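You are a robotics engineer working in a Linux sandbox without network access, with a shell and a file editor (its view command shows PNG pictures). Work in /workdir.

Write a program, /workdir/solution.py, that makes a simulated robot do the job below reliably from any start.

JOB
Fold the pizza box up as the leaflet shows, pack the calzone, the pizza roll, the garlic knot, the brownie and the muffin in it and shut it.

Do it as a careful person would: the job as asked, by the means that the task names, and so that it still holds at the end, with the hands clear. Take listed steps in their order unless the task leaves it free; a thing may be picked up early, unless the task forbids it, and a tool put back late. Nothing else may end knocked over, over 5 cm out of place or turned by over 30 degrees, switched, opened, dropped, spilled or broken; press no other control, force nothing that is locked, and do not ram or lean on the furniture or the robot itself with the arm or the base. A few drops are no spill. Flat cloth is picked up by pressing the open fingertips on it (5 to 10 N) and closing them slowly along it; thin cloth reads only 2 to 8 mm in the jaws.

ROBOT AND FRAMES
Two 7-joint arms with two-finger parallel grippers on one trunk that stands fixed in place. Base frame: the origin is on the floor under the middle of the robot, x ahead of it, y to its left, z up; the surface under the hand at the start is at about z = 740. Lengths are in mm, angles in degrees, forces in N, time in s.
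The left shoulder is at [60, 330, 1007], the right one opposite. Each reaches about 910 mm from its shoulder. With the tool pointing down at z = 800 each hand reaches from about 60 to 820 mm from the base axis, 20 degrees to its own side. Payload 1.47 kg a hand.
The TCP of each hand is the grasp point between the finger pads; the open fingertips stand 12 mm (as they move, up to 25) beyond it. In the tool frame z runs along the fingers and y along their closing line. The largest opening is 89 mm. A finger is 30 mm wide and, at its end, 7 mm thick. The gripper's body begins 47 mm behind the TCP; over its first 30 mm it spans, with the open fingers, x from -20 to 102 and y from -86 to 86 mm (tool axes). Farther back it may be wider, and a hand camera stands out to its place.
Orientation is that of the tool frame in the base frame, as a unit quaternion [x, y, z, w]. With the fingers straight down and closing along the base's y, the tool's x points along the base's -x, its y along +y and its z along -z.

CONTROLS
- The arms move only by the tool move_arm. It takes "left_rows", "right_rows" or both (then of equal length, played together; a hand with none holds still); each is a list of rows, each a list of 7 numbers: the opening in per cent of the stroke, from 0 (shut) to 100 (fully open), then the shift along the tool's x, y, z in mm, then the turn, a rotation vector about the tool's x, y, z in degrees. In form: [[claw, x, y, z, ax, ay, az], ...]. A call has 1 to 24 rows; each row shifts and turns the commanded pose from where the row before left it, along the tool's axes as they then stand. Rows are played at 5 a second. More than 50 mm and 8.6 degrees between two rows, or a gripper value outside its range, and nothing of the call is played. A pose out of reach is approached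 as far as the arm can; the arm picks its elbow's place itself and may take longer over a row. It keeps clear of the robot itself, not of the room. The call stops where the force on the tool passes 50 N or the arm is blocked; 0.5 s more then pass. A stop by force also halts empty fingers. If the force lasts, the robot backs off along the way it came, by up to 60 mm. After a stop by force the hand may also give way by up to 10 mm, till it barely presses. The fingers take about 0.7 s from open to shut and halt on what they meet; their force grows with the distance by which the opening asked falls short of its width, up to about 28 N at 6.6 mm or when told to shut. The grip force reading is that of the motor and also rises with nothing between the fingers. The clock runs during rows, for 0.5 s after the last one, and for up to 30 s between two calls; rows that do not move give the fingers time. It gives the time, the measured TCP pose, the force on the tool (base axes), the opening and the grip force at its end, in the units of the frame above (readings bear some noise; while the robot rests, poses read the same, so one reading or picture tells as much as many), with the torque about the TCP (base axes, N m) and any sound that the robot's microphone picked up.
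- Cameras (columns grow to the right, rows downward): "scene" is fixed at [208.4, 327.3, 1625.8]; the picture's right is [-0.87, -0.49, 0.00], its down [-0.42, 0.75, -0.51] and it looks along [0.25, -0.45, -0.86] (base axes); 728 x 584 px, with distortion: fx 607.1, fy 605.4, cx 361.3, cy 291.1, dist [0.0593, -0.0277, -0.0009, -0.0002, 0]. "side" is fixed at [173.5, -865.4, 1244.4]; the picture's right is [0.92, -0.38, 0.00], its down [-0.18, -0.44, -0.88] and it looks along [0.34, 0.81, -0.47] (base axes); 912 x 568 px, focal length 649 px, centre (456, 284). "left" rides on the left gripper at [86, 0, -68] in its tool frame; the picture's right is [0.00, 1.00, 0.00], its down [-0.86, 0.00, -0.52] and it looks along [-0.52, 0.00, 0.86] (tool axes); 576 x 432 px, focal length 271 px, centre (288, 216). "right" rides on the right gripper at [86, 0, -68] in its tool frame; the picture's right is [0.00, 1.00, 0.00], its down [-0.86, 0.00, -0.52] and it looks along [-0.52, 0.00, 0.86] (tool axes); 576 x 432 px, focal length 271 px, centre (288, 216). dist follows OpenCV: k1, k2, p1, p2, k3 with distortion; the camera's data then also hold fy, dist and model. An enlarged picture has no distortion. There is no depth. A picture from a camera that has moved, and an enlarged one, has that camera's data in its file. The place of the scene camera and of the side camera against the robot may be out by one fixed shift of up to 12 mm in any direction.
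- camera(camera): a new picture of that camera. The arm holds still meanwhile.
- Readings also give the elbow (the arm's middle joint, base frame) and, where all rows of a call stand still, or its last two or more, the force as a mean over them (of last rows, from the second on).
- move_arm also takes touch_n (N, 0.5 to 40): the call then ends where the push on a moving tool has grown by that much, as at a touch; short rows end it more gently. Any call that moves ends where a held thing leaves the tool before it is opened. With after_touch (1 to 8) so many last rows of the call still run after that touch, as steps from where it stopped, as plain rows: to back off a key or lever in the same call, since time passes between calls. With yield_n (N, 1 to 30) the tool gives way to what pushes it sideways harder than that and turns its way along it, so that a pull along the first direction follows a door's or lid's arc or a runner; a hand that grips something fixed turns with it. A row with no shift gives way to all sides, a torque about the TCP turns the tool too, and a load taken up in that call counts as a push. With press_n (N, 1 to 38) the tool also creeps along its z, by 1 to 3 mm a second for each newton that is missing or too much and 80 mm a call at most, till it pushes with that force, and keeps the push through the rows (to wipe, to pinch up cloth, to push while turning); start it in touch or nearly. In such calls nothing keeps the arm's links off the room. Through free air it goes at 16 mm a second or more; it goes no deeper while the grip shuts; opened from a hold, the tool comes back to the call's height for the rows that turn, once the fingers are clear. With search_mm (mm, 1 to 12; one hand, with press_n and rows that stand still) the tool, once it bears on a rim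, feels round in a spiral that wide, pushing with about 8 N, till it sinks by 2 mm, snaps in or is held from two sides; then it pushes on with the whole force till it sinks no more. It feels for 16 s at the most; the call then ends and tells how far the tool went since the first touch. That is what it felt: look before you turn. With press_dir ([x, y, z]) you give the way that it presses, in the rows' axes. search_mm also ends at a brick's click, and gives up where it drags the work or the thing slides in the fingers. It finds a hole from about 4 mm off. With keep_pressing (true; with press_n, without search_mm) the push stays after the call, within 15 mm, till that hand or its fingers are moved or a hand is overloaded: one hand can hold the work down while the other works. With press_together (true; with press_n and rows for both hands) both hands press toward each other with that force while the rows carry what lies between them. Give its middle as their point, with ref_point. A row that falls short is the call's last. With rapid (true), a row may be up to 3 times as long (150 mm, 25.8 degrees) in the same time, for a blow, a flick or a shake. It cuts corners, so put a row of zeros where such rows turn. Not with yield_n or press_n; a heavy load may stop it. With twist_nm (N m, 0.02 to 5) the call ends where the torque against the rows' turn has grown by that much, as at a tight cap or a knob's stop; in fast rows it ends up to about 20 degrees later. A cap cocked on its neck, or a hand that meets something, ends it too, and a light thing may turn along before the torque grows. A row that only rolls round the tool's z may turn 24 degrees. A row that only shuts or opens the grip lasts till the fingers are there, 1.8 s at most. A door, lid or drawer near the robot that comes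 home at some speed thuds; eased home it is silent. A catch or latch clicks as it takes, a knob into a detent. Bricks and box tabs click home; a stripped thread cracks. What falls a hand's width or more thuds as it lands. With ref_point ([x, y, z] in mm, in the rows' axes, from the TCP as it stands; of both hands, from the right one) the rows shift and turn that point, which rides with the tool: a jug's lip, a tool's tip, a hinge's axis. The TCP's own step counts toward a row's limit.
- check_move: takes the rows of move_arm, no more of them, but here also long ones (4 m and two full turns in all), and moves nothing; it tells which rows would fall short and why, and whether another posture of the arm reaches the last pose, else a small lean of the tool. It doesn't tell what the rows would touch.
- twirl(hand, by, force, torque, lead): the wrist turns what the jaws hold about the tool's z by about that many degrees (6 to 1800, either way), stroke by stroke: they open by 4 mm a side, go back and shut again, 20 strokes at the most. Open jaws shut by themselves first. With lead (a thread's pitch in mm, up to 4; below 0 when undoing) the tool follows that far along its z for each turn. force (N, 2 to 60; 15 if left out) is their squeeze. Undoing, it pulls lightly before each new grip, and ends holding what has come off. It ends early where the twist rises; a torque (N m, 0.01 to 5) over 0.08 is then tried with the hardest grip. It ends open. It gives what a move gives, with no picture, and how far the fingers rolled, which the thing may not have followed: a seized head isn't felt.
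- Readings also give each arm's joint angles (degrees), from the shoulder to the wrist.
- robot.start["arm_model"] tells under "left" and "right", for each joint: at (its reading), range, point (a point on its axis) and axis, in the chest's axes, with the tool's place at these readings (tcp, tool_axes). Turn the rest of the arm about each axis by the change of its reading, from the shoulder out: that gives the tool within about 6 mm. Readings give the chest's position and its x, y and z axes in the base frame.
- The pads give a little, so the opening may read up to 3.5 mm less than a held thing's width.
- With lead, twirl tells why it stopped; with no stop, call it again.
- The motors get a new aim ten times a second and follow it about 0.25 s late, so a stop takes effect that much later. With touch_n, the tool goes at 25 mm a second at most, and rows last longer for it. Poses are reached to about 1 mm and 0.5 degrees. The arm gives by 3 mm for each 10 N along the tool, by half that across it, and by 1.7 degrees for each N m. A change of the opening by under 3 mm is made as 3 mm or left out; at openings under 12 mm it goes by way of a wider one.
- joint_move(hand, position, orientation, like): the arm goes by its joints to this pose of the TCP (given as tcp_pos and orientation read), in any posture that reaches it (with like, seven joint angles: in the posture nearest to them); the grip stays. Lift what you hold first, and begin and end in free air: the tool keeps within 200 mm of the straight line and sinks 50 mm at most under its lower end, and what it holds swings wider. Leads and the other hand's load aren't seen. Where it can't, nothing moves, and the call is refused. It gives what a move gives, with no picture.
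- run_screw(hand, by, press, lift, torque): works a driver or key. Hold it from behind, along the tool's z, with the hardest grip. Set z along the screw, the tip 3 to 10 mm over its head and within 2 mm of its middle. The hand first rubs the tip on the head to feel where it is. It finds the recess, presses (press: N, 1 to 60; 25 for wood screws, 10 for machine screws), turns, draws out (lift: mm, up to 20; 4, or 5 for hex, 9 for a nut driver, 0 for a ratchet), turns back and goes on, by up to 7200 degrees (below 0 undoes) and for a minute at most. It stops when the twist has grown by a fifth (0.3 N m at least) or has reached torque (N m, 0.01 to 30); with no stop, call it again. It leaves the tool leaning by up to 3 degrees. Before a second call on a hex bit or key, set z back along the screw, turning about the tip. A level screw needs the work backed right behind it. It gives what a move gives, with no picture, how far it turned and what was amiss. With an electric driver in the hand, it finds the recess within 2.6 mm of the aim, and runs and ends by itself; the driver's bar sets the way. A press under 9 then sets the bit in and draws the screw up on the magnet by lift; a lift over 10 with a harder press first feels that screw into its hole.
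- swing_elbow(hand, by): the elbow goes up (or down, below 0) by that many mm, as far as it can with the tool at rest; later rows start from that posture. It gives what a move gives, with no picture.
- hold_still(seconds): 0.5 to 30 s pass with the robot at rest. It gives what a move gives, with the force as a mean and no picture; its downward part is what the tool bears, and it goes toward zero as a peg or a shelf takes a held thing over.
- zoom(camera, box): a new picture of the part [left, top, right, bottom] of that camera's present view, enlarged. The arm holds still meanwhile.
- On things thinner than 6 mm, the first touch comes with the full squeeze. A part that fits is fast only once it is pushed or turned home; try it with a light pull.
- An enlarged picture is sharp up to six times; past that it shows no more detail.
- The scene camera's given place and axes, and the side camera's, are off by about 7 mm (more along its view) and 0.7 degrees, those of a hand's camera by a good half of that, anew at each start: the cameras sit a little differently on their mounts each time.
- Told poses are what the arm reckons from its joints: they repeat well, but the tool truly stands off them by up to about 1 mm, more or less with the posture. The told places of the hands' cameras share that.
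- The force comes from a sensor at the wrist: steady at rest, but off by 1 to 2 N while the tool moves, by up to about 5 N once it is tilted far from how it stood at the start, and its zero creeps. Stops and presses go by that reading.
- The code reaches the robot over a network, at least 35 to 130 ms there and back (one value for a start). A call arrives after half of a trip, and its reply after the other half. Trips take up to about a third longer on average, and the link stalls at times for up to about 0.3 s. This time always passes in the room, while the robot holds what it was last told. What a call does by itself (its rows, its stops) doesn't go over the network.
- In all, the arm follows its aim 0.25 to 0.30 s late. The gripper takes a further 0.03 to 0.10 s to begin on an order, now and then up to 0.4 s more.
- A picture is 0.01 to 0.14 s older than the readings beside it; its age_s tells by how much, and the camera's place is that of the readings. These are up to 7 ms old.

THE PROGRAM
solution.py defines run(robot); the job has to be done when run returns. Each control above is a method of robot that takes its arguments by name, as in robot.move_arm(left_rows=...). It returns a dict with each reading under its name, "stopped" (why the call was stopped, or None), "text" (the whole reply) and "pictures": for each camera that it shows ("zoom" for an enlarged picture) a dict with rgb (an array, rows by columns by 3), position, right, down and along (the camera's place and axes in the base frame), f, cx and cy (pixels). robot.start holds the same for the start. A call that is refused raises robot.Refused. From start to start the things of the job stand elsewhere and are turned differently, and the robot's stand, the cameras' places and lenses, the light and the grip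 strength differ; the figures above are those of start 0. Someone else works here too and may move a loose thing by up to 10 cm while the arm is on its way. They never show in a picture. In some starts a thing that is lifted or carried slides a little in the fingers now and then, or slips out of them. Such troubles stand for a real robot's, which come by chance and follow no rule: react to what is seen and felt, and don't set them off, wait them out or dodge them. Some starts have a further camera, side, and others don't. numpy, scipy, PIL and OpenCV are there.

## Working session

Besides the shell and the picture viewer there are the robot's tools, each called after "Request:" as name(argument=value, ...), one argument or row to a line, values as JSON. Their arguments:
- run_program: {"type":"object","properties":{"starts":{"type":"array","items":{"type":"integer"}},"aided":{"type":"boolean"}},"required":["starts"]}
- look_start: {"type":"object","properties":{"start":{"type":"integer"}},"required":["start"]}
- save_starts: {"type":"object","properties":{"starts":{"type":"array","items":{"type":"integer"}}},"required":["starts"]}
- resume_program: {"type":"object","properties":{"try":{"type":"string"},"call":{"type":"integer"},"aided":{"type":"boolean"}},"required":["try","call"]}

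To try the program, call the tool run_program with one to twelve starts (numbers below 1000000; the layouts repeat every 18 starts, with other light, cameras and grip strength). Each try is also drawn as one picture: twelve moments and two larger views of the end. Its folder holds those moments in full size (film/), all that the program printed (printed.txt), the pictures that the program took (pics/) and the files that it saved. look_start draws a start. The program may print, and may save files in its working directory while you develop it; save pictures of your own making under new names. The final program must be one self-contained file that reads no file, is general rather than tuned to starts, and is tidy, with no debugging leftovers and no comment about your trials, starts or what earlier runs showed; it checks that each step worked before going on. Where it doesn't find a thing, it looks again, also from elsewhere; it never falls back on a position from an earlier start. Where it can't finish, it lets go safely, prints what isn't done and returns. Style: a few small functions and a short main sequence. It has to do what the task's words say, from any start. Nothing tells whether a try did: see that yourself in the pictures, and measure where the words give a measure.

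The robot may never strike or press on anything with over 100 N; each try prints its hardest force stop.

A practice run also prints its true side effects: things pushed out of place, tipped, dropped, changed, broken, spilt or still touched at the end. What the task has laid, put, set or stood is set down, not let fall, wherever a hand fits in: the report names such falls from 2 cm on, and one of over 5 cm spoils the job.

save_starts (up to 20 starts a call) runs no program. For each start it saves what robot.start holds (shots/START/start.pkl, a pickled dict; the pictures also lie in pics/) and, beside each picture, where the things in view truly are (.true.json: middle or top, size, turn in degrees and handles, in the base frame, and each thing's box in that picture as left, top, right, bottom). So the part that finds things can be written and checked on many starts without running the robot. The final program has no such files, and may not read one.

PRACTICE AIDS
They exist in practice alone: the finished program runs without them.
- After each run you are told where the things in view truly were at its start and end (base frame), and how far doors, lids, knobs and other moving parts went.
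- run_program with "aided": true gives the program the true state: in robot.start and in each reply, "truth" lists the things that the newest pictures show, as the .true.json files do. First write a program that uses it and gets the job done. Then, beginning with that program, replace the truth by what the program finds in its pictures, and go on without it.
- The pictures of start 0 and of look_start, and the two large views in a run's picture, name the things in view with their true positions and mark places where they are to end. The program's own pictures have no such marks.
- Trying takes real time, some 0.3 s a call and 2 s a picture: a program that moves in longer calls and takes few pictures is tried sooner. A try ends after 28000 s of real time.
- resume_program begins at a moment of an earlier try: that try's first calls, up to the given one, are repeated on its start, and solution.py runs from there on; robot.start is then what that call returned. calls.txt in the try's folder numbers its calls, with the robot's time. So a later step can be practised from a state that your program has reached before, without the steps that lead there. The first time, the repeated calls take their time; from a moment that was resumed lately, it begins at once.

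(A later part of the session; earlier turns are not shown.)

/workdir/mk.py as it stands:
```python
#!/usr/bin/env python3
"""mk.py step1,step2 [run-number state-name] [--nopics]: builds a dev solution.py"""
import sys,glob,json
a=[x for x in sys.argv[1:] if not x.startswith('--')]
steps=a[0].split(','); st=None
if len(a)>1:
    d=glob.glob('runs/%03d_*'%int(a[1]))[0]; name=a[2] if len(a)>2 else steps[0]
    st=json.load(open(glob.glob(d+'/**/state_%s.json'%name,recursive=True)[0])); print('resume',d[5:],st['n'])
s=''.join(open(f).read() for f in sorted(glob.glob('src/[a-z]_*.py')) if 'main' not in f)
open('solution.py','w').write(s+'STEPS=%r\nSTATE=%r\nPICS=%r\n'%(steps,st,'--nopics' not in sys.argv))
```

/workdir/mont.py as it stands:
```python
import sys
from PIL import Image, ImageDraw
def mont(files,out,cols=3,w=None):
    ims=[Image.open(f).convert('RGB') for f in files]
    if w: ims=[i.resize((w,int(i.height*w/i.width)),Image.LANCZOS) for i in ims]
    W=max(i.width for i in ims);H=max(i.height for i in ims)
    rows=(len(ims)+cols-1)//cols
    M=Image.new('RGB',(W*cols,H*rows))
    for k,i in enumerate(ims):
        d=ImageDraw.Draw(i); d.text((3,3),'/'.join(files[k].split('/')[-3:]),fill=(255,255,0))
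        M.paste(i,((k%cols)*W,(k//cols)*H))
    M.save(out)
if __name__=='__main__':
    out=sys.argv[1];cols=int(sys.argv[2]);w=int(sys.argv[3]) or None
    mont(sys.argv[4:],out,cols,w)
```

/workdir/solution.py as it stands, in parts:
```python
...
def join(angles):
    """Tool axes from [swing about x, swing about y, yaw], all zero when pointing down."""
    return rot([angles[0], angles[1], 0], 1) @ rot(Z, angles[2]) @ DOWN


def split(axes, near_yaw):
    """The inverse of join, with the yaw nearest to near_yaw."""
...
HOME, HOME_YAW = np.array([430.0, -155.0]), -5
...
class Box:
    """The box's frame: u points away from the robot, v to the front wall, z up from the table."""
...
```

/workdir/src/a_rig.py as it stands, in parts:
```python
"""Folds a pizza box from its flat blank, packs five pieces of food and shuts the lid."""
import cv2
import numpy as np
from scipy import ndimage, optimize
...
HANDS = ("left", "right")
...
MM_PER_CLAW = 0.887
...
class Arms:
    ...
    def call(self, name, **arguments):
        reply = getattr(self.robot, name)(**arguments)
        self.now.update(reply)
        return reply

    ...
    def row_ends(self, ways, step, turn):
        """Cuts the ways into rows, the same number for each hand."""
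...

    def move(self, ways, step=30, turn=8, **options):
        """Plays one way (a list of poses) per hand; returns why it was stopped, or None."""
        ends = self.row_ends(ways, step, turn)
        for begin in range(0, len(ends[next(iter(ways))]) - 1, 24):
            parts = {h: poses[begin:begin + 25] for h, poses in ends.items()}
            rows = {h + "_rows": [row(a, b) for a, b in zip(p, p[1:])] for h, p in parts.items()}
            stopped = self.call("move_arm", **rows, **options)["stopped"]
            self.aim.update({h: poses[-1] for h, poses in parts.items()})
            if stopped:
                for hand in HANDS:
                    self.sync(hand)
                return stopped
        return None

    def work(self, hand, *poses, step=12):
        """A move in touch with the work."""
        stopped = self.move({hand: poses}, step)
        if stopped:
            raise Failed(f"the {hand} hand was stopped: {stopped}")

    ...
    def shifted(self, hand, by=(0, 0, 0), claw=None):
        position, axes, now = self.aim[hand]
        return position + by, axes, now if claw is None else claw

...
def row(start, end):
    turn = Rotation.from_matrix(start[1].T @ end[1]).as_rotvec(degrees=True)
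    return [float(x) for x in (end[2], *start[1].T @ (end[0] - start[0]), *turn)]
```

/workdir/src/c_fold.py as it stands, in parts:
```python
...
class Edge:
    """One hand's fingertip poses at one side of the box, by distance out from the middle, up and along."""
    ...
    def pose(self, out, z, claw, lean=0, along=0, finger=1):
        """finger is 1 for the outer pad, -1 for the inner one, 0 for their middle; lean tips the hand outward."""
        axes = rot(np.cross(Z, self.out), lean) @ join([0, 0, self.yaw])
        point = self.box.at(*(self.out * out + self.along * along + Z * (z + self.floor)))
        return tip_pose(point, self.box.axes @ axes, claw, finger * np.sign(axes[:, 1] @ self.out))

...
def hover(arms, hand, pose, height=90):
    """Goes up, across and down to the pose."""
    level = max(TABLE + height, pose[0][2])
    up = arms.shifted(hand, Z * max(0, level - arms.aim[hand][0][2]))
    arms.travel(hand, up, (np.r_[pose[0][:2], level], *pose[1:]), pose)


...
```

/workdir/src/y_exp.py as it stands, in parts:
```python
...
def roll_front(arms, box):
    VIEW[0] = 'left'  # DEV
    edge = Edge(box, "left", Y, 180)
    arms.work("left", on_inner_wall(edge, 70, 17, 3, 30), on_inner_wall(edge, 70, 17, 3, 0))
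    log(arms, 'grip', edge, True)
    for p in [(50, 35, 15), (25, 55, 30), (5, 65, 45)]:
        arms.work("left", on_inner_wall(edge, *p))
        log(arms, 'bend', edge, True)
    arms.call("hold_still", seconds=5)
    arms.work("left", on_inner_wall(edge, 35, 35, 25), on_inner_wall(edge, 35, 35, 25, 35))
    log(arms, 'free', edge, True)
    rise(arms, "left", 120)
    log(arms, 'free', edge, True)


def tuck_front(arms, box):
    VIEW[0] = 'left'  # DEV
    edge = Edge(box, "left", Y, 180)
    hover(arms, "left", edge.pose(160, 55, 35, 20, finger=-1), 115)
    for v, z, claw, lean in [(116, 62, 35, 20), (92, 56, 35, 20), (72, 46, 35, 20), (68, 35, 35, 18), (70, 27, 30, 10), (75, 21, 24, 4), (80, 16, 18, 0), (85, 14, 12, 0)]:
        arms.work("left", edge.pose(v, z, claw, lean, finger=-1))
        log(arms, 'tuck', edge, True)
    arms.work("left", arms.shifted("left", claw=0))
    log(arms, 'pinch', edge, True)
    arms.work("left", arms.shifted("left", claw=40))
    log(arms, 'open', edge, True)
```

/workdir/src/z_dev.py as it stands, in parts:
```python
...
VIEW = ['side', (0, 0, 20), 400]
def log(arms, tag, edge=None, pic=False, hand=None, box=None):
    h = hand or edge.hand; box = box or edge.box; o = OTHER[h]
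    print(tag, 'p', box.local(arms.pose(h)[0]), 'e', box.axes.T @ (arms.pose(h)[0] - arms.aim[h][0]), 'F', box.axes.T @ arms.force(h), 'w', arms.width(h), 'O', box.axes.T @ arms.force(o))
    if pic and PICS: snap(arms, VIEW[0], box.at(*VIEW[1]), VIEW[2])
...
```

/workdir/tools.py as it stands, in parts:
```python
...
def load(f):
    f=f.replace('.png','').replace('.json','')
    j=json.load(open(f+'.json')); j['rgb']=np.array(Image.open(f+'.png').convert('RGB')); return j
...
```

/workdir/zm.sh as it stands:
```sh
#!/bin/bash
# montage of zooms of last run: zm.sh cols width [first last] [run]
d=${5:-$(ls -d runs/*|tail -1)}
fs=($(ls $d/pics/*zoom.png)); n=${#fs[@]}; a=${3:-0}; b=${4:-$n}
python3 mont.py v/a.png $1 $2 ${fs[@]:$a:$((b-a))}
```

Request:
resume_program(
  try="027_start16",
  call=118,
  aided=true,
)

```text
start 16: the program ran to its end; ended at 182 s after 16 calls; force stops 1, the hardest at 50 N; side effects: pizza box is still touched; pizza box roll is still touched; pizza box inner is still touched; picture: runs/028_start16/film.png
truly, at the start (base frame, mm): pizza box middle [397.0, -127.0, 741.0], turned 165.0 degrees; calzone middle [320.0, 193.0, 764.0], turned -93.0 degrees; pizza box inside top [397.0, -129.0, 743.0], turned 165.0 degrees; pizza roll middle [422.0, 191.0, 763.0], turned -93.0 degrees; garlic knot middle [524.0, 186.0, 763.0], turned -93.0 degrees; brownie middle [368.0, 122.0, 763.0], turned -93.0 degrees; muffin middle [470.0, 117.0, 766.0], turned -93.0 degrees; dishtowel middle [677.0, 156.0, 768.0], its own corners [[634.0, 176.0, 741.0], [664.0, 237.0, 766.0], [632.0, 220.0, 768.0], [717.0, 38.0, 754.0]], 16% lying open; pizza box right side middle [291.0, -98.0, 741.0], turned to 0.0 degrees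 (shut 90.0, open 0.0); pizza box back wall middle [367.0, -239.0, 741.0], turned to -0.0 degrees (shut 90.0, open 0.0); bread board middle [420.0, 155.0, 746.0], turned -93.0 degrees; pizza box right back ear middle [260.0, -209.0, 741.0], turned to 0.0 degrees (shut 90.0, open 0.0); pizza box left side middle [504.0, -157.0, 741.0], turned to 0.0 degrees (shut 90.0, open 0.0); pizza box front wall middle [428.0, -16.0, 741.0], turned to -0.0 degrees (shut 90.0, open 0.0); pizza box right front ear middle [322.0, 16.0, 741.0], turned to -0.0 degrees (shut 90.0, open 0.0); pizza box wall top middle [435.0, 8.0, 741.0], turned to 0.0 degrees (shut 90.0, open 0.0)
truly, at the end (base frame, mm): pizza box middle [431.0, -159.0, 741.0], turned 175.0 degrees; calzone middle [320.0, 193.0, 764.0], turned -93.0 degrees; pizza box inside top [430.0, -160.0, 743.0], turned 175.0 degrees; pizza roll middle [422.0, 191.0, 763.0], turned -93.0 degrees; garlic knot middle [524.0, 186.0, 763.0], turned -93.0 degrees; brownie middle [368.0, 122.0, 763.0], turned -93.0 degrees; muffin middle [470.0, 117.0, 766.0], turned -93.0 degrees; pizza box wall top middle [438.0, -69.0, 785.0], turned to 79.8 degrees (shut 90.0, open 0.0); pizza box inner wall middle [436.0, -93.0, 786.0], turned to 8.2 degrees (shut 90.0, open 0.0); pizza box front wall middle [439.0, -65.0, 763.0], turned to 90.2 degrees (shut 90.0, open 0.0); pizza box back wall middle [421.0, -274.0, 742.0], turned to 0.1 degrees (shut 90.0, open 0.0); pizza box right back ear middle [357.0, -247.0, 764.0], turned to 81.7 degrees (shut 90.0, open 0.0); pizza box left front ear middle [504.0, -88.0, 765.0], turned to 119.7 degrees (shut 90.0, open 0.0); pizza box left back ear middle [489.0, -259.0, 764.0], turned to 80.8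 degrees (shut 90.0, open 0.0); pizza box right front ear middle [372.0, -73.0, 764.0], turned to 113.0 degrees (shut 90.0, open 0.0); pizza box right side middle [341.0, -151.0, 763.0], turned to 86.5 degrees (shut 90.0, open 0.0)
truly, parts that move: pizza box right side turns from 90 (shut) to 0 (open) degrees: 0 at the start, 0 to 86.7 on the way, 86.5 at the end; pizza box back wall turns from 90 (shut) to 0 (open) degrees: -0 at the start, -0 to 0.2 on the way, 0.1 at the end; pizza box right back ear turns from 90 (shut) to 0 (open) degrees: 0 at the start, 0 to 81.7 on the way, 81.7 at the end; pizza box left side turns from 90 (shut) to 0 (open) degrees: 0 at the start, 0 to 77.1 on the way, 77.1 at the end; pizza box front wall turns from 90 (shut) to 0 (open) degrees: -0 at the start, -0 to 91.9 on the way, 90.2 at the end; pizza box right front ear turns from 90 (shut) to 0 (open) degrees: -0 at the start, -0 to 116.1 on the way, 113 at the end; pizza box wall top turns from 90 (shut) to 0 (open) degrees: 0 at the start, 0 to 93 on the way, 79.8 at the end; pizza box inner wall turns from 90 (shut) to 0 (open) degrees: 7.2 at the start, 2.3 to 16.5 on the way, 8.2 at the end
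== tuck_front call 118 t 169.5
SHORT left [ 0.1  1.8 -1.2] 0.3706940214851867 [37.0, 14.1, -2.9, 130.6, 37.8, 30.4, -3.0]
tuck p [ -0.2 138.4  80.3] e [-0.2 -0.5  0.7] F [1.1 1.4 1.9] w 30.8 O [-1.9 -1.9 21.7]
     ([430.0, -158.0, 741.0], 175.0, 0) iw=7 wt=72 fw=40 rbe=82 lbe=81 lfe=81 rfe=86 rs=81
tuck p [  0.4 114.5  74.9] e [ 0.4 -0.5  1.3] F [-0.2  2.1  2.1] w 30.8 O [-1.5 -1.8 21.3]
     ([430.0, -158.0, 741.0], 175.0, 0) iw=9 wt=85 fw=54 rbe=82 lfe=82 rfe=86 lbe=81 rs=81
tuck p [ 0.4 93.3 70.3] e [ 0.4 -1.6  6.7] F [-2.5  2.5 12.3] w 32.9 O [-1.4 -1.8 21. ]
     ([430.0, -158.0, 741.0], 175.0, 0) wt=76 iw=7 fw=87 rfe=108 lfe=114 rbe=82 lbe=81 rs=82
tuck p [ 0.7 90.3 66.6] e [ 0.7  0.  13.2] F [-8.8  9.7 23.5] w 34.0 O [-0.6 -1.8 20.2]
     ([430.0, -158.0, 741.0], 175.0, 0) wt=75 iw=10 fw=92 rfe=115 rbe=82 lfe=122 lbe=81 rs=85
tuck p [ 1.4 85.7 69.4] e [ 1.4 -1.7 20.4] F [-12.1  12.4  34.6] w 30.0 O [-0.3 -2.  19.6]
     ([430.0, -159.0, 741.0], 175.0, 0) wt=76 iw=10 fw=92 rbe=82 rfe=116 lfe=123 lbe=81 rs=86
tuck p [ 1.7 81.8 70.7] e [ 1.7 -5.6 25.5] F [-12.8   9.   41.3] w 23.6 O [-0.4 -2.2 19.4]
     ([430.0, -159.0, 741.0], 175.0, 0) wt=78 iw=10 fw=92 rbe=82 lfe=123 rfe=116 lbe=81 rs=87
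STOPPED stopped in row 1 (left hand): the force on the tool passed its limit at 50 N (the readings are from after the stop); the commanded pose is now the measured one
FAILED the left hand was stopped: stopped in row 1 (left hand): the force on the tool passed its limit at 50 N (the readings are from after the stop); the commanded pose is now the measured one
```

```bash
cd /workdir; ./zm.sh 3 480 0 6
```

```text
(no output)
```

View /workdir/v/a.png

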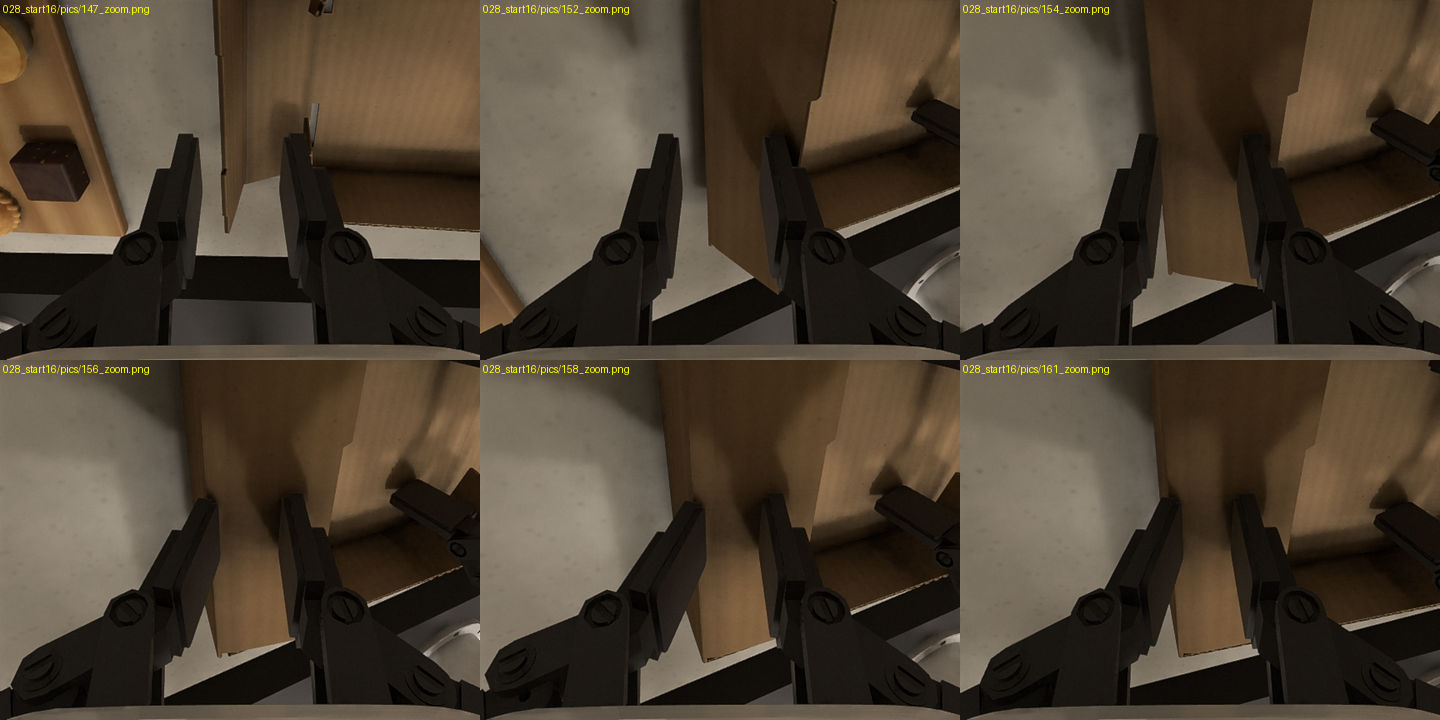

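```bash
cd /workdir; python3 - <<'E'
s=open('src/y_exp.py').read()
s=s[:s.index('def tuck_front')]+'''def between(edge, inner, outer):
    """The pose with the two pads' ends at these (out, z) points."""
    span = np.subtract(outer, inner)
    lean = np.degrees(np.arctan2(-span[1], span[0]))
    return edge.pose(*inner, np.hypot(*span) / MM_PER_CLAW, lean, finger=-1)


def tuck_front(arms, box):
    VIEW[0] = 'left'  # DEV
    edge = Edge(box, "left", Y, 180)
    hover(arms, "left", between(edge, (152, 56), (184, 16)), 115)
    for inner, outer in [((110, 64), (140, 20)), ((88, 67), (112, 24)), ((73, 65), (97, 30)), ((69, 55), (96.5, 30)), ((68, 44), (96.5, 30)), ((69, 34), (96.5, 29)), ((72, 26), (96.5, 26)), ((77, 20), (96.5, 20)), ((84, 15), (96, 15))]:
        arms.work("left", between(edge, inner, outer))
        log(arms, 'tuck', edge, True)
    arms.work("left", arms.shifted("left", claw=0))
    log(arms, 'pinch', edge, True)
    arms.work("left", arms.shifted("left", claw=40))
    log(arms, 'open', edge, True)
'''
open('src/y_exp.py','w').write(s)
E
./mk.py tuck_front 27 end
```

```text
resume 027_start16 118
```

Request:
resume_program(
  try="027_start16",
  call=118,
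  aided=true,
)

```text
start 16: the program ran to its end; ended at 173 s after 2 calls; force stops 1, the hardest at 50 N; side effects: pizza box is still touched; muffin is still touched; picture: runs/029_start16/film.png
truly, at the start (base frame, mm): pizza box middle [397.0, -127.0, 741.0], turned 165.0 degrees; calzone middle [320.0, 193.0, 764.0], turned -93.0 degrees; pizza box inside top [397.0, -129.0, 743.0], turned 165.0 degrees; pizza roll middle [422.0, 191.0, 763.0], turned -93.0 degrees; garlic knot middle [524.0, 186.0, 763.0], turned -93.0 degrees; brownie middle [368.0, 122.0, 763.0], turned -93.0 degrees; muffin middle [470.0, 117.0, 766.0], turned -93.0 degrees; dishtowel middle [677.0, 156.0, 768.0], its own corners [[634.0, 176.0, 741.0], [664.0, 237.0, 766.0], [632.0, 220.0, 768.0], [717.0, 38.0, 754.0]], 16% lying open; pizza box right side middle [291.0, -98.0, 741.0], turned to 0.0 degrees (shut 90.0, open 0.0); pizza box back wall middle [367.0, -239.0, 741.0], turned to -0.0 degrees (shut 90.0, open 0.0); bread board middle [420.0, 155.0, 746.0], turned -93.0 degrees; pizza box right back ear middle [260.0, -209.0, 741.0], turned to 0.0 degrees (shut 90.0, open 0.0); pizza box left side middle [504.0, -157.0, 741.0], turned to 0.0 degrees (shut 90.0, open 0.0); pizza box front wall middle [428.0, -16.0, 741.0], turned to -0.0 degrees (shut 90.0, open 0.0); pizza box right front ear middle [322.0, 16.0, 741.0], turned to -0.0 degrees (shut 90.0, open 0.0); pizza box wall top middle [435.0, 8.0, 741.0], turned to 0.0 degrees (shut 90.0, open 0.0)
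truly, at the end (base frame, mm): pizza box middle [430.0, -159.0, 741.0], turned 175.0 degrees; calzone middle [320.0, 193.0, 764.0], turned -93.0 degrees; pizza box inside top [430.0, -160.0, 743.0], turned 175.0 degrees; pizza roll middle [422.0, 191.0, 763.0], turned -93.0 degrees; garlic knot middle [524.0, 186.0, 763.0], turned -93.0 degrees; brownie middle [368.0, 122.0, 763.0], turned -93.0 degrees; muffin middle [470.0, 117.0, 766.0], turned -92.0 degrees; pizza box inner wall middle [442.0, -21.0, 786.0], turned to 5.4 degrees (shut 90.0, open 0.0); pizza box wall top middle [441.0, -25.0, 762.0], turned to 52.6 degrees (shut 90.0, open 0.0); pizza box back wall middle [420.0, -274.0, 742.0], turned to 0.1 degrees (shut 90.0, open 0.0); pizza box right back ear middle [354.0, -247.0, 767.0], turned to 81.7 degrees (shut 90.0, open 0.0); pizza box left back ear middle [492.0, -259.0, 768.0], turned to 80.8 degrees (shut 90.0, open 0.0); pizza box front wall middle [439.0, -45.0, 750.0], turned to 23.6 degrees (shut 90.0, open 0.0); pizza box right side middle [338.0, -151.0, 763.0], turned to 80.6 degrees (shut 90.0, open 0.0); pizza box left side middle [523.0, -166.0, 763.0], turned to 77.1 degrees (shut 90.0, open 0.0); pizza box left front ear middle [505.0, -70.0, 768.0], turned to 81.3 degrees (shut 90.0, open 0.0)
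truly, parts that move: pizza box right side turns from 90 (shut) to 0 (open) degrees: 0 at the start, 0 to 80.6 on the way, 80.6 at the end; pizza box back wall turns from 90 (shut) to 0 (open) degrees: -0 at the start, -0 to 0.2 on the way, 0.1 at the end; pizza box right back ear turns from 90 (shut) to 0 (open) degrees: 0 at the start, 0 to 81.7 on the way, 81.7 at the end; pizza box left side turns from 90 (shut) to 0 (open) degrees: 0 at the start, 0 to 77.1 on the way, 77.1 at the end; pizza box front wall turns from 90 (shut) to 0 (open) degrees: -0 at the start, -0 to 23.7 on the way, 23.6 at the end; pizza box right front ear turns from 90 (shut) to 0 (open) degrees: -0 at the start, -0 to -0 on the way, -0 at the end; pizza box wall top turns from 90 (shut) to 0 (open) degrees: 0 at the start, 0 to 52.6 on the way, 52.6 at the end; pizza box inner wall turns from 90 (shut) to 0 (open) degrees: 5.4 at the start, 5.4 to 5.4 on the way, 5.4 at the end
== tuck_front call 118 t 169.5
STOPPED stopped in row 11 (left hand): the force on the tool passed its limit at 50 N (the readings are from after the stop); the commanded pose is now the measured one
FAILED the left hand was stopped: stopped in row 11 (left hand): the force on the tool passed its limit at 50 N (the readings are from after the stop); the commanded pose is now the measured one
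```

```bash
cd /workdir; cat > grip.py <<'E'
import numpy as np, itertools
def boxpts(x,y,z,d=6):
    ax=[np.linspace(a,b,max(2,int(abs(b-a)/d)+1)) for a,b in (x,y,z)]
    P=np.array(list(itertools.product(*ax))); m=np.zeros(len(P),bool)
    for i,(a,b) in enumerate((x,y,z)): m|=np.isclose(P[:,i],a)|np.isclose(P[:,i],b)
    return P[m]
def parts(claw):
    w=claw*.887/2; t=np.interp(claw,[0,12,25,50,75,100],[24.4,25.1,25,23.5,19.5,12.2]); k=50+36*claw/100
    out={}
    for s,n in ((1,'+'),(-1,'-')):
        f=np.array([1,s,1])
        out['pad'+n]=boxpts((-15,15),(w,w+6),(t-40,t),3)*f
        out['back'+n]=boxpts((-8,8),(w+6,w+13),(t-40,t-9),3)*f
        out['link'+n]=np.concatenate([boxpts((-15,15),(y-14,y),(z,z+1)) for y,z in zip(np.linspace(w+16,k,7),np.linspace(t-38,t-57,7))]+[boxpts((-15,15),(30,k),(t-75,t-57))])*f
    out['body']=boxpts((-35,28),(-52,52),(-200,-47),10)
    out['box']=boxpts((-52,-30),(-20,20),(-140,-80),10)
    out['cam']=np.r_[boxpts((78,110),(-25,25),(-98,-60),10),boxpts((28,78),(-10,10),(-120,-95),10)]
    return out
def world(pose):
    return {n:P@pose[1].T+pose[0] for n,P in parts(pose[2]).items()}
def lowest(pose,box,where):
    r=[]
    for n,P in world(pose).items():
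        Q=(P-box.centre)@box.axes; m=where(Q)
        if m.any(): r.append((round(Q[m,2].min()),n))
    return min(r) if r else None
def apart(a,b):
    from scipy.spatial import cKDTree
    A,B=world(a),world(b); r=[]
    for m,Q in B.items():
        T=cKDTree(Q)
        for n,P in A.items(): r.append((round(T.query(P)[0].min()),n,m))
    return min(r)
E
cat > t.py <<'E'
from solution import *
from grip import *
b=Box(HOME,HOME_YAW); e=Edge(b,'left',Y,180)
for i,o in [((152,56),(184,16)),((152,56),(184,40)),((130,62),(160,36)),((110,64),(138,24)),((110,64),(140,20)),((88,67),(112,24)),((88,67),(114,27)),((73,65),(97,30))]:
    p=between(e,i,o); print(i,o,round(p[2]),split(p[1],180),lowest(p,b,lambda Q:Q[:,1]>215),lowest(p,b,lambda Q:Q[:,1]>140))
E
python3 t.py; python3 - <<'E'
import json,glob
import numpy as np
for s in range(18):
    T={}
    for f in glob.glob(f'/workdir/shots/{s}/pics/*.true.json'):
        for t in json.load(open(f))['things']: T[t['name']]=t
    print(s,' '.join('%s(%d,%d)'%(n[:3],*T[n]['centre'][:2]) for n in ['calzone','pizza roll','garlic knot','brownie','muffin','bread board','pizza box'] if n in T), T['bread board']['yaw'] if 'bread board' in T else '', T['pizza box']['yaw']%360-180)
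E
```

```text
(152, 56) (184, 16) 58 [-51.1   4.5 175. ] (16, 'link-') (11, 'back-')
(152, 56) (184, 40) 40 [-26.5   2.3 175. ] (66, 'link-') (37, 'pad-')
(130, 62) (160, 36) 45 [-40.8   3.6 175. ] (48, 'link-') (32, 'pad-')
(110, 64) (138, 24) 55 [-54.8   4.8 175. ] (23, 'link-') (19, 'back-')
(110, 64) (140, 20) 60 [-55.5   4.9 175. ] (18, 'link-') (14, 'back-')
(88, 67) (112, 24) 56 [-60.6   5.3 175. ] (54, 'body') (12, 'link-')
(88, 67) (114, 27) 54 [-56.8   5.  175. ] (64, 'body') (19, 'link-')
(73, 65) (97, 30) 48 [-55.3   4.8 175. ] (79, 'body') (24, 'link-')
0 cal(305,168) piz(401,203) gar(498,234) bro(375,119) muf(472,150) bre(413,169) piz(493,-127) -72.0 -14.0
1 cal(328,196) piz(429,211) gar(530,223) bro(386,134) muf(487,145) piz(458,-161)  -4.0
2 cal(325,188) piz(426,196) gar(528,200) bro(379,121) muf(481,126) piz(448,-166)  -27.0
3 cal(314,191) piz(415,209) gar(516,223) bro(374,130) muf(475,145) bre(420,173) piz(438,-147) -82.0 -1.0
4 cal(315,192) piz(417,196) gar(519,197) bro(367,123) muf(469,125) bre(417,160) piz(351,-175) -89.0 1.0
5 cal(301,192) piz(402,209) gar(503,221) bro(361,131) muf(462,144) bre(407,173) piz(374,-173) -83.0 -9.0
6 cal(334,194) piz(436,192) gar(538,186) bro(381,122) muf(483,117) bre(434,156) piz(459,-137) -93.0 -6.0
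7 cal(325,204) piz(427,213) gar(528,218) bro(379,138) muf(481,144) bre(428,177) piz(450,-160) -87.0 -10.0
8 cal(330,195) piz(432,194) gar(534,190) bro(378,124) muf(480,120) bre(431,158) piz(516,-141) -92.0 -14.0
9 cal(341,186) piz(442,198) gar(543,207) bro(397,122) muf(499,131) bre(445,162) piz(476,-153) -85.0 -30.0
10 cal(344,189) piz(446,191) gar(548,191) bro(394,120) muf(496,119) bre(445,155) piz(467,-144) -90.0 -10.0
11 cal(303,183) piz(398,219) gar(495,252) bro(373,134) muf(470,167) bre(410,185) piz(474,-133) -71.0 -21.0
12 cal(319,189) piz(420,201) gar(522,210) bro(375,125) muf(477,133) bre(423,165) piz(486,-98) -85.0 -5.0
13 cal(334,202) piz(436,199) gar(538,193) bro(381,130) muf(483,124) bre(434,163) piz(430,-129) -93.0 19.0
14 cal(317,218) piz(419,215) gar(520,209) bro(363,147) muf(465,140) piz(438,-112)  -22.0
15 cal(302,192) piz(403,204) gar(505,212) bro(359,128) muf(460,136) bre(406,168) piz(364,-138) -85.0 -15.0
16 cal(320,193) piz(422,191) gar(524,186) bro(368,122) muf(470,117) bre(420,155) piz(397,-127) -93.0 -15.0
17 cal(333,203) piz(434,210) gar(536,212) bro(385,136) muf(487,139) bre(435,174) piz(379,-92) -88.0 2.0
```

```bash
cd /workdir; python3 - <<'E'
s=open('src/y_exp.py').read()
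s=s.replace('between(edge, (152, 56), (184, 16))','between(edge, (154, 44), (184, 32))').replace('((110, 64), (140, 20)), ((88, 67), (112, 24)), ((73, 65), (97, 30))','((126, 53), (153, 32)), ((104, 58), (128, 28)), ((86, 62), (109, 29)), ((74, 63), (97, 30))')
open('src/y_exp.py','w').write(s)
E
./mk.py tuck_front 27 end
cat > t.py <<'E'
from solution import *
from grip import *
b=Box(HOME,HOME_YAW); e=Edge(b,'left',Y,180)
for i,o in [((154, 44), (184, 32)),((126, 53), (153, 32)), ((104, 58), (128, 28)), ((86, 62), (109, 29)), ((74, 63), (97, 30))]:
    p=between(e,i,o); print(i,o,round(p[2]),split(p[1],180),lowest(p,b,lambda Q:Q[:,1]>245),lowest(p,b,lambda Q:Q[:,1]>225),lowest(p,b,lambda Q:Q[:,1]>140))
E
python3 t.py
```

```text
resume 027_start16 118
(154, 44) (184, 32) 36 [-21.7   1.9 175. ] (67, 'link-') (63, 'link-') (30, 'pad-')
(126, 53) (153, 32) 39 [-37.7   3.3 175. ] (99, 'body') (53, 'link-') (28, 'pad-')
(104, 58) (128, 28) 43 [-51.1   4.5 175. ] (85, 'body') (66, 'body') (23, 'back-')
(86, 62) (109, 29) 45 [-54.9   4.8 175. ] (90, 'body') (72, 'body') (23, 'link-')
(74, 63) (97, 30) 45 [-54.9   4.8 175. ] (97, 'body') (85, 'body') (24, 'link-')
```

Request:
resume_program(
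  try="027_start16",
  call=118,
  aided=true,
)

```text
start 16: the program ran to its end; ended at 181 s after 14 calls; force stops 0; side effects: pizza box is still touched; pizza box inner is still touched; picture: runs/030_start16/film.png
truly, at the start (base frame, mm): pizza box middle [397.0, -127.0, 741.0], turned 165.0 degrees; calzone middle [320.0, 193.0, 764.0], turned -93.0 degrees; pizza box inside top [397.0, -129.0, 743.0], turned 165.0 degrees; pizza roll middle [422.0, 191.0, 763.0], turned -93.0 degrees; garlic knot middle [524.0, 186.0, 763.0], turned -93.0 degrees; brownie middle [368.0, 122.0, 763.0], turned -93.0 degrees; muffin middle [470.0, 117.0, 766.0], turned -93.0 degrees; dishtowel middle [677.0, 156.0, 768.0], its own corners [[634.0, 176.0, 741.0], [664.0, 237.0, 766.0], [632.0, 220.0, 768.0], [717.0, 38.0, 754.0]], 16% lying open; pizza box right side middle [291.0, -98.0, 741.0], turned to 0.0 degrees (shut 90.0, open 0.0); pizza box back wall middle [367.0, -239.0, 741.0], turned to -0.0 degrees (shut 90.0, open 0.0); bread board middle [420.0, 155.0, 746.0], turned -93.0 degrees; pizza box right back ear middle [260.0, -209.0, 741.0], turned to 0.0 degrees (shut 90.0, open 0.0); pizza box left side middle [504.0, -157.0, 741.0], turned to 0.0 degrees (shut 90.0, open 0.0); pizza box front wall middle [428.0, -16.0, 741.0], turned to -0.0 degrees (shut 90.0, open 0.0); pizza box right front ear middle [322.0, 16.0, 741.0], turned to -0.0 degrees (shut 90.0, open 0.0); pizza box wall top middle [435.0, 8.0, 741.0], turned to 0.0 degrees (shut 90.0, open 0.0)
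truly, at the end (base frame, mm): pizza box middle [430.0, -159.0, 741.0], turned 175.0 degrees; calzone middle [320.0, 193.0, 764.0], turned -93.0 degrees; pizza box inside top [430.0, -160.0, 743.0], turned 175.0 degrees; pizza roll middle [422.0, 191.0, 763.0], turned -93.0 degrees; garlic knot middle [524.0, 186.0, 763.0], turned -93.0 degrees; brownie middle [368.0, 122.0, 763.0], turned -93.0 degrees; muffin middle [470.0, 117.0, 766.0], turned -93.0 degrees; pizza box wall top middle [438.0, -69.0, 785.0], turned to 75.7 degrees (shut 90.0, open 0.0); pizza box inner wall middle [436.0, -93.0, 788.0], turned to 9.7 degrees (shut 90.0, open 0.0); pizza box front wall middle [438.0, -65.0, 763.0], turned to 90.8 degrees (shut 90.0, open 0.0); pizza box back wall middle [420.0, -274.0, 742.0], turned to 0.1 degrees (shut 90.0, open 0.0); pizza box left front ear middle [502.0, -82.0, 765.0], turned to 108.2 degrees (shut 90.0, open 0.0); pizza box right front ear middle [374.0, -67.0, 765.0], turned to 99.1 degrees (shut 90.0, open 0.0); pizza box right back ear middle [356.0, -247.0, 764.0], turned to 81.7 degrees (shut 90.0, open 0.0); pizza box left back ear middle [489.0, -258.0, 765.0], turned to 80.8 degrees (shut 90.0, open 0.0); pizza box right side middle [340.0, -151.0, 763.0], turned to 86.3 degrees (shut 90.0, open 0.0)
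truly, parts that move: pizza box right side turns from 90 (shut) to 0 (open) degrees: 0 at the start, 0 to 86.3 on the way, 86.3 at the end; pizza box back wall turns from 90 (shut) to 0 (open) degrees: -0 at the start, -0 to 0.2 on the way, 0.1 at the end; pizza box right back ear turns from 90 (shut) to 0 (open) degrees: 0 at the start, 0 to 81.7 on the way, 81.7 at the end; pizza box left side turns from 90 (shut) to 0 (open) degrees: 0 at the start, 0 to 77.1 on the way, 77.1 at the end; pizza box front wall turns from 90 (shut) to 0 (open) degrees: -0 at the start, -0 to 90.8 on the way, 90.8 at the end; pizza box right front ear turns from 90 (shut) to 0 (open) degrees: -0 at the start, -0 to 99.1 on the way, 99.1 at the end; pizza box wall top turns from 90 (shut) to 0 (open) degrees: 0 at the start, 0 to 75.7 on the way, 75.7 at the end; pizza box inner wall turns from 90 (shut) to 0 (open) degrees: 5.4 at the start, 5.4 to 10.2 on the way, 9.7 at the end
== tuck_front call 118 t 169.5
SHORT left [-0.   1.7 -1. ] 0.31429248688878675 [36.0, 16.1, -1.3, 130.3, 42.7, 28.9, -7.4]
tuck p [  0.5 153.3  61.9] e [ 0.5 -1.   0.3] F [-0.5  1.2  0.5] w 33.6 O [-1.9 -2.2 21.5]
     ([430.0, -158.0, 741.0], 175.0, 0) iw=6 wt=63 fw=39 rbe=82 lbe=81 lfe=81 rfe=86 rs=81
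tuck p [  0.3 133.9  59.2] e [ 0.3 -0.7  1.3] F [-0.5  2.1  0.9] w 38.8 O [-1.6 -2.1 21.5]
     ([430.0, -158.0, 741.0], 175.0, 0) wt=70 iw=7 fw=54 rbe=82 lfe=81 rfe=86 lbe=81 rs=81
tuck p [  1.  118.3  59.3] e [1.  1.3 0.2] F [-0.6  4.6  1.8] w 39.5 O [-1.6 -1.9 21.3]
     ([430.0, -158.0, 741.0], 175.0, 0) wt=74 iw=8 fw=61 lfe=81 rfe=86 rbe=82 lbe=81 rs=81
tuck p [  1.6 107.   60.6] e [1.6 2.  0.5] F [0.8 5.2 1.9] w 39.1 O [-1.7 -1.9 21.3]
     ([430.0, -158.0, 741.0], 175.0, 0) wt=57 iw=6 fw=82 lfe=92 rfe=88 rbe=82 lbe=81 rs=80
tuck p [ 1.3 98.4 61.6] e [ 1.3 -0.5  1.4] F [0.2 2.  3.2] w 36.9 O [-1.7 -2.  21.3]
     ([430.0, -158.0, 741.0], 175.0, 0) wt=62 iw=10 fw=88 lfe=103 rfe=96 rbe=82 lbe=81 rs=82
STOPPED stopped in row 3 (left hand): the held thing left the tool; the commanded pose is now the measured one
FAILED the left hand was stopped: stopped in row 3 (left hand): the held thing left the tool; the commanded pose is now the measured one
```

```bash
cd /workdir; grep -A1 -E "^(over|grip|eared|ear )" runs/02[012]_start16/printed.txt | cut -c1-200 | sed 's/runs\///; s/_start16\/printed.txt//' | grep -v '^--' | head -70
```

```text
021:over p [52.9  0.2 49.2] e [5.  0.2 2.8] F [ 7.6 -0.2  2.7] w 32.9 O [-7.1  0.3 12.1]
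021-     ([393.0, -128.0, 741.0], 164.0, 0) ls=135
021:grip p [88.8 -0.  32.4] e [-0.2 -0.   0.3] F [0.1 0.2 0.1] w 3.2 O [-3.1 -0.3 10.9]
021-     ([396.0, -129.0, 741.0], 165.0, 0) ls=90
021:grip p [88.3  1.  31.3] e [-0.7  1.  -0.1] F [-0.2 -0.2  0.1] w 2.9 O [0.2 0.2 0.6]
021-     ([429.0, -157.0, 742.0], 175.0, 0) ls=90 rs=7
021:over p [-52.3  -1.5  48.5] e [-4.3 -1.5  2. ] F [-8.5  1.8  6.7] w 32.5 O [ 7.  -0.9 -1.6]
021-     ([433.0, -159.0, 742.0], 175.0, 0) ls=90 rs=137 rbe=-2 rfe=-2
021:ear p [ 84.1 -71.2  35.7] e [ 0.4 -0.2 -0.3] F [ 0.6 -1.4  0.2] w 20.3 O [-0.8  0.3  6.6]
021-     ([428.0, -157.0, 741.0], 175.0, 0) lbe=157 ls=85 rs=81
021:eared p [  84.9 -116.9   90.5] e [0.5 0.1 0.5] F [ 0.2 -0.3  0.3] w 48.8 O [-0.7  0.3  6.5]
021-     ([428.0, -157.0, 741.0], 175.0, 0) lbe=81 rs=81 ls=79
021:ear p [-83.5 -71.4  35.6] e [ 0.3 -0.4 -0.4] F [-0.4 -0.7 -0.6] w 19.6 O [-0.4  0.2  6.5]
021-     ([429.0, -157.0, 742.0], 175.0, 0) rbe=158 rs=84 ls=79
021:eared p [ -84.5 -117.6   90.1] e [-0.1 -0.6  0.1] F [0.2 0.2 0.3] w 48.8 O [-0.7  0.6  7.1]
021-     ([429.0, -157.0, 741.0], 175.0, 0) rbe=82 rs=80 ls=79
021:ear p [83.5 70.5 36.6] e [-0.3 -0.5  0.6] F [-0.3 -0.2  0.7] w 19.2 O [-1.1  1.2 17.1]
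021-     ([429.0, -157.0, 741.0], 175.0, 0) lfe=158 ls=85 lbe=81 rbe=82 rs=80
021:eared p [ 84.  117.7  89.6] e [-0.4  0.7 -0.4] F [0.3 0.  0.4] w 49.2 O [-0.9  1.2 17. ]
021-     ([429.0, -157.0, 741.0], 175.0, 0) lfe=85 lbe=81 rbe=82 ls=79 rs=80
021:ear p [-84.4  71.   36. ] e [-0.7  0.  -0. ] F [-0.7  0.7  0.3] w 19.9 O [-1.1  1.1 17. ]
021-     ([429.0, -157.0, 741.0], 175.0, 0) rfe=157 rs=85 rbe=82 lbe=81 ls=79
021:eared p [-84.7 117.3  90. ] e [-0.3  0.3  0. ] F [ 0.2 -0.3  0.4] w 49.2 O [-0.9  1.  16.8]
021-     ([429.0, -157.0, 741.0], 175.0, 0) rfe=81 lbe=81 rbe=82 ls=79 rs=80
022:ear p [83.4 71.  35.9] e [-0.3  0.  -0.1] F [ 0.7  0.7 -0.5] w 19.9 O [-1.9 -1.4 16. ]
022-     ([429.0, -157.0, 741.0], 175.0, 0) lfe=156 ls=86 lbe=81 rbe=82 rs=80
022:eared p [ 84.1 117.3  90.9] e [-0.3  0.3  0.9] F [0.1 0.1 0.5] w 49.2 O [-1.7 -1.2 15.4]
022-     ([429.0, -157.0, 741.0], 175.0, 0) lfe=81 rbe=82 lbe=81 rs=80 ls=78
022:ear p [-83.1  71.5  35.9] e [ 0.7  0.5 -0.1] F [-0.3 -0.2  0.9] w 17.7 O [-1.6 -0.8 15.1]
022-     ([429.0, -157.0, 741.0], 175.0, 0) rfe=159 rs=87 rbe=82 lbe=81 ls=78
022:eared p [-84.7 116.5  90.5] e [-0.3 -0.5  0.5] F [ 0.6 -0.1  0.6] w 49.2 O [-1.6 -1.  15.2]
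022-     ([429.0, -157.0, 741.0], 175.0, 0) rfe=86 rbe=82 lbe=81 rs=81 ls=78
```

```bash
cd /workdir; python3 - <<'E'
s=open('src/a_rig.py').read()
old=s[s.index('        ends = self.row_ends(ways, step, turn)\n        for begin'):s.index('    def work(')]
new='''        ends, begin = self.row_ends(ways, step, turn), 0
        while begin < len(ends[next(iter(ways))]) - 1:
            parts = {h: [self.aim[h], *poses[begin + 1:begin + 25]] for h, poses in ends.items()}
            rows = {h + "_rows": [row(a, b) for a, b in zip(p, p[1:])] for h, p in parts.items()}
            stopped = self.call("move_arm", **rows, **options)["stopped"]
            self.aim.update({h: poses[-1] for h, poses in parts.items()})
            if not stopped:
                begin += 24
                continue
            at = int((re.findall(r"row (\\d+)", stopped) or [1])[0])
            self.aim.update({h: (*self.pose(h), parts.get(h, [self.aim[h]] * 25)[at][2]) for h in HANDS})
            if carrying or "left the tool" not in stopped:
                return stopped
            begin += max(0, at - 2)
        return None

'''
s=s.replace(old,new).replace('def move(self, ways, step=30, turn=8, **options):','def move(self, ways, step=30, turn=8, carrying=False, **options):').replace('import cv2\n','import re\n\nimport cv2\n')
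open('src/a_rig.py','w').write(s)
s=open('src/y_exp.py').read()
s=s.replace('[(50, 35, 15), (25, 55, 30), (5, 65, 45)]','[(50, 35, 15), (15, 55, 28)]').replace('seconds=5','seconds=3').replace('(edge, 35, 35, 25)','(edge, 30, 35, 10)').replace('(edge, 35, 35, 25, 35)','(edge, 30, 35, 10, 35)')
s=s.replace('between(edge, (154, 44), (184, 32))','between(edge, (160, 44), (190, 32))')
s=s.replace('((86, 62), (109, 29)), ((74, 63), (97, 30)), ((69, 55), (96.5, 30))','((88, 66), (110, 31)), ((76, 69), (97.5, 32)), ((68, 58), (97, 31))')
open('src/y_exp.py','w').write(s)
E
./mk.py roll_front,tuck_front 26 roll_front
```

```text
resume 026_start16 104
```

Request:
resume_program(
  try="026_start16",
  call=104,
  aided=true,
)

```text
start 16: the program ran to its end; ended at 188 s after 41 calls; force stops 0; side effects: pizza box is still touched; pizza box inner is still touched; picture: runs/031_start16/film.png
truly, at the start (base frame, mm): pizza box middle [397.0, -127.0, 741.0], turned 165.0 degrees; calzone middle [320.0, 193.0, 764.0], turned -93.0 degrees; pizza box inside top [397.0, -129.0, 743.0], turned 165.0 degrees; pizza roll middle [422.0, 191.0, 763.0], turned -93.0 degrees; garlic knot middle [524.0, 186.0, 763.0], turned -93.0 degrees; brownie middle [368.0, 122.0, 763.0], turned -93.0 degrees; muffin middle [470.0, 117.0, 766.0], turned -93.0 degrees; dishtowel middle [677.0, 156.0, 768.0], its own corners [[634.0, 176.0, 741.0], [664.0, 237.0, 766.0], [632.0, 220.0, 768.0], [717.0, 38.0, 754.0]], 16% lying open; pizza box right side middle [291.0, -98.0, 741.0], turned to 0.0 degrees (shut 90.0, open 0.0); pizza box back wall middle [367.0, -239.0, 741.0], turned to -0.0 degrees (shut 90.0, open 0.0); bread board middle [420.0, 155.0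, 746.0], turned -93.0 degrees; pizza box right back ear middle [260.0, -209.0, 741.0], turned to 0.0 degrees (shut 90.0, open 0.0); pizza box left side middle [504.0, -157.0, 741.0], turned to 0.0 degrees (shut 90.0, open 0.0); pizza box front wall middle [428.0, -16.0, 741.0], turned to -0.0 degrees (shut 90.0, open 0.0); pizza box right front ear middle [322.0, 16.0, 741.0], turned to -0.0 degrees (shut 90.0, open 0.0); pizza box wall top middle [435.0, 8.0, 741.0], turned to 0.0 degrees (shut 90.0, open 0.0)
truly, at the end (base frame, mm): pizza box middle [430.0, -157.0, 741.0], turned 175.0 degrees; calzone middle [320.0, 193.0, 764.0], turned -93.0 degrees; pizza box inside top [430.0, -159.0, 743.0], turned 175.0 degrees; pizza roll middle [422.0, 191.0, 763.0], turned -93.0 degrees; garlic knot middle [524.0, 186.0, 763.0], turned -93.0 degrees; brownie middle [368.0, 122.0, 763.0], turned -93.0 degrees; muffin middle [470.0, 117.0, 766.0], turned -93.0 degrees; pizza box wall top middle [438.0, -64.0, 786.0], turned to 58.4 degrees (shut 90.0, open 0.0); pizza box inner wall middle [437.0, -78.0, 770.0], turned to 92.4 degrees (shut 90.0, open 0.0); pizza box front wall middle [438.0, -62.0, 763.0], turned to 87.3 degrees (shut 90.0, open 0.0); pizza box left front ear middle [500.0, -72.0, 764.0], turned to 89.3 degrees (shut 90.0, open 0.0); pizza box right front ear middle [375.0, -61.0, 764.0], turned to 89.3 degrees (shut 90.0, open 0.0); pizza box back wall middle [420.0, -273.0, 741.0], turned to 0.0 degrees (shut 90.0, open 0.0); pizza box right back ear middle [357.0, -246.0, 764.0], turned to 81.7 degrees (shut 90.0, open 0.0); pizza box left back ear middle [488.0, -257.0, 764.0], turned to 80.7 degrees (shut 90.0, open 0.0); pizza box right side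 middle [340.0, -150.0, 763.0], turned to 87.4 degrees (shut 90.0, open 0.0)
truly, parts that move: pizza box right side turns from 90 (shut) to 0 (open) degrees: 0 at the start, 0 to 88.1 on the way, 87.4 at the end; pizza box back wall turns from 90 (shut) to 0 (open) degrees: -0 at the start, -0 to 0.2 on the way, 0 at the end; pizza box right back ear turns from 90 (shut) to 0 (open) degrees: 0 at the start, 0 to 81.7 on the way, 81.7 at the end; pizza box left side turns from 90 (shut) to 0 (open) degrees: 0 at the start, 0 to 77.1 on the way, 77.1 at the end; pizza box front wall turns from 90 (shut) to 0 (open) degrees: -0 at the start, -0 to 91.8 on the way, 87.3 at the end; pizza box right front ear turns from 90 (shut) to 0 (open) degrees: -0 at the start, -0 to 100.7 on the way, 89.3 at the end; pizza box wall top turns from 90 (shut) to 0 (open) degrees: 0 at the start, 0 to 68.9 on the way, 58.4 at the end; pizza box inner wall turns from 90 (shut) to 0 (open) degrees: 7.2 at the start, 1.4 to 111.2 on the way, 92.4 at the end
 166.7
SHORT left [0.8 2.4 0.8] 0.5488027911368255 [32.7, 15.4, 1.3, 131.0, 41.7, 28.5, -7.2]
tuck p [ -0.3 153.4  60.5] e [-0.3 -1.  -1.1] F [-0.6  2.1  2.3] w 33.6 O [-2.2 -3.  22. ]
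     ([430.0, -159.0, 741.0], 175.0, 0) iw=5 wt=57 fw=44 rbe=82 lbe=81 rfe=86 lfe=81 rs=81
tuck p [ -0.2 133.7  56.4] e [-0.2 -1.  -1.5] F [-0.   2.4  1.8] w 38.0 O [-2.1 -3.  21.8]
     ([430.0, -159.0, 741.0], 175.0, 0) wt=57 iw=5 fw=66 rbe=82 rfe=86 lfe=82 lbe=81 rs=81
tuck p [ -0.9 117.4  60.3] e [-0.9 -1.7 -0.8] F [-0.5  2.4  0.8] w 40.9 O [-2.1 -2.9 21.6]
     ([430.0, -159.0, 741.0], 175.0, 0) wt=53 iw=4 fw=76 rfe=86 lfe=86 rbe=82 lbe=81 rs=81
tuck p [ -0.4 107.6  59.6] e [-0.4  0.4 -2.8] F [ 0.1  4.2 -0.5] w 33.6 O [-2.1 -3.1 21.9]
     ([430.0, -159.0, 741.0], 175.0, 0) wt=44 iw=2 fw=90 rfe=96 lfe=98 rbe=82 lbe=81 rs=80
tuck p [-1.3 96.2 62.6] e [-1.3 -2.6  0.7] F [-1.6  1.5  5.1] w 39.1 O [-1.8 -2.8 21.3]
     ([430.0, -159.0, 741.0], 175.0, 0) wt=55 iw=10 fw=92 rfe=101 lfe=104 rbe=82 lbe=81 rs=81
tuck p [-0.2 90.9 63.7] e [-0.2 -2.1  4.8] F [-3.5  4.9 10.6] w 32.5 O [-1.6 -2.7 21. ]
     ([430.0, -159.0, 741.0], 175.0, 0) wt=56 iw=32 fw=92 rfe=100 lfe=106 rbe=82 lbe=81 rs=83
tuck p [-0.3 84.5 64.4] e [-0.3 -2.7  8.7] F [-5.3  6.8 17.9] w 30.0 O [-1.3 -2.8 20.9]
     ([430.0, -159.0, 741.0], 175.0, 0) wt=47 iw=60 fw=91 rfe=98 lfe=103 rbe=82 lbe=81 rs=83
STOPPED stopped in row 2 (left hand): the held thing left the tool; the commanded pose is now the measured one
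tuck p [ 1.2 83.1 53.9] e [ 1.2 -1.1  3.1] F [-1.7  1.1  6. ] w 26.4 O [-0.3 -0.2  4.2]
     ([430.0, -159.0, 741.0], 175.0, 0) wt=66 iw=70 fw=89 lfe=92 rfe=92 rbe=82 lbe=81 rs=86
STOPPED stopped in row 1 (left hand): the held thing left the tool; the commanded pose is now the measured one
tuck p [ 1.2 86.2 47.3] e [ 1.2 -0.5  2.3] F [ 1.6 -0.8  3. ] w 20.7 O [0.8 0.2 1.9]
     ([430.0, -159.0, 741.0], 175.0, 0) wt=68 iw=88 fw=88 lfe=90 rfe=90 rbe=82 lbe=81 rs=87
tuck p [ 0.1 90.5 40.9] e [0.1 0.5 0.8] F [-0.7  0.1  3.8] w 12.7 O [-0.1 -0.   2.6]
     ([430.0, -158.0, 741.0], 175.0, 0) wt=68 iw=106 fw=89 lfe=90 rfe=90 rbe=82 lbe=81 rs=88
pinch p [ 0.5 91.2 40.1] e [0.5 1.2 0. ] F [1.1 2.4 1.9] w 9.1 O [-0.4 -1.   2.6]
     ([430.0, -159.0, 741.0], 175.0, 0) wt=69 iw=111 fw=90 lfe=90 rfe=90 rbe=82 lbe=81 rs=88
open p [-0.2 89.4 41. ] e [-0.2 -0.6  0.9] F [-0.7 -2.3  1.9] w 35.5 O [0.4 0.9 2.2]
     ([430.0, -157.0, 741.0], 175.0, 0) wt=58 iw=92 fw=87 lfe=89 rfe=89 rbe=82 lbe=81 rs=87
== end call 145 t 187.8
```

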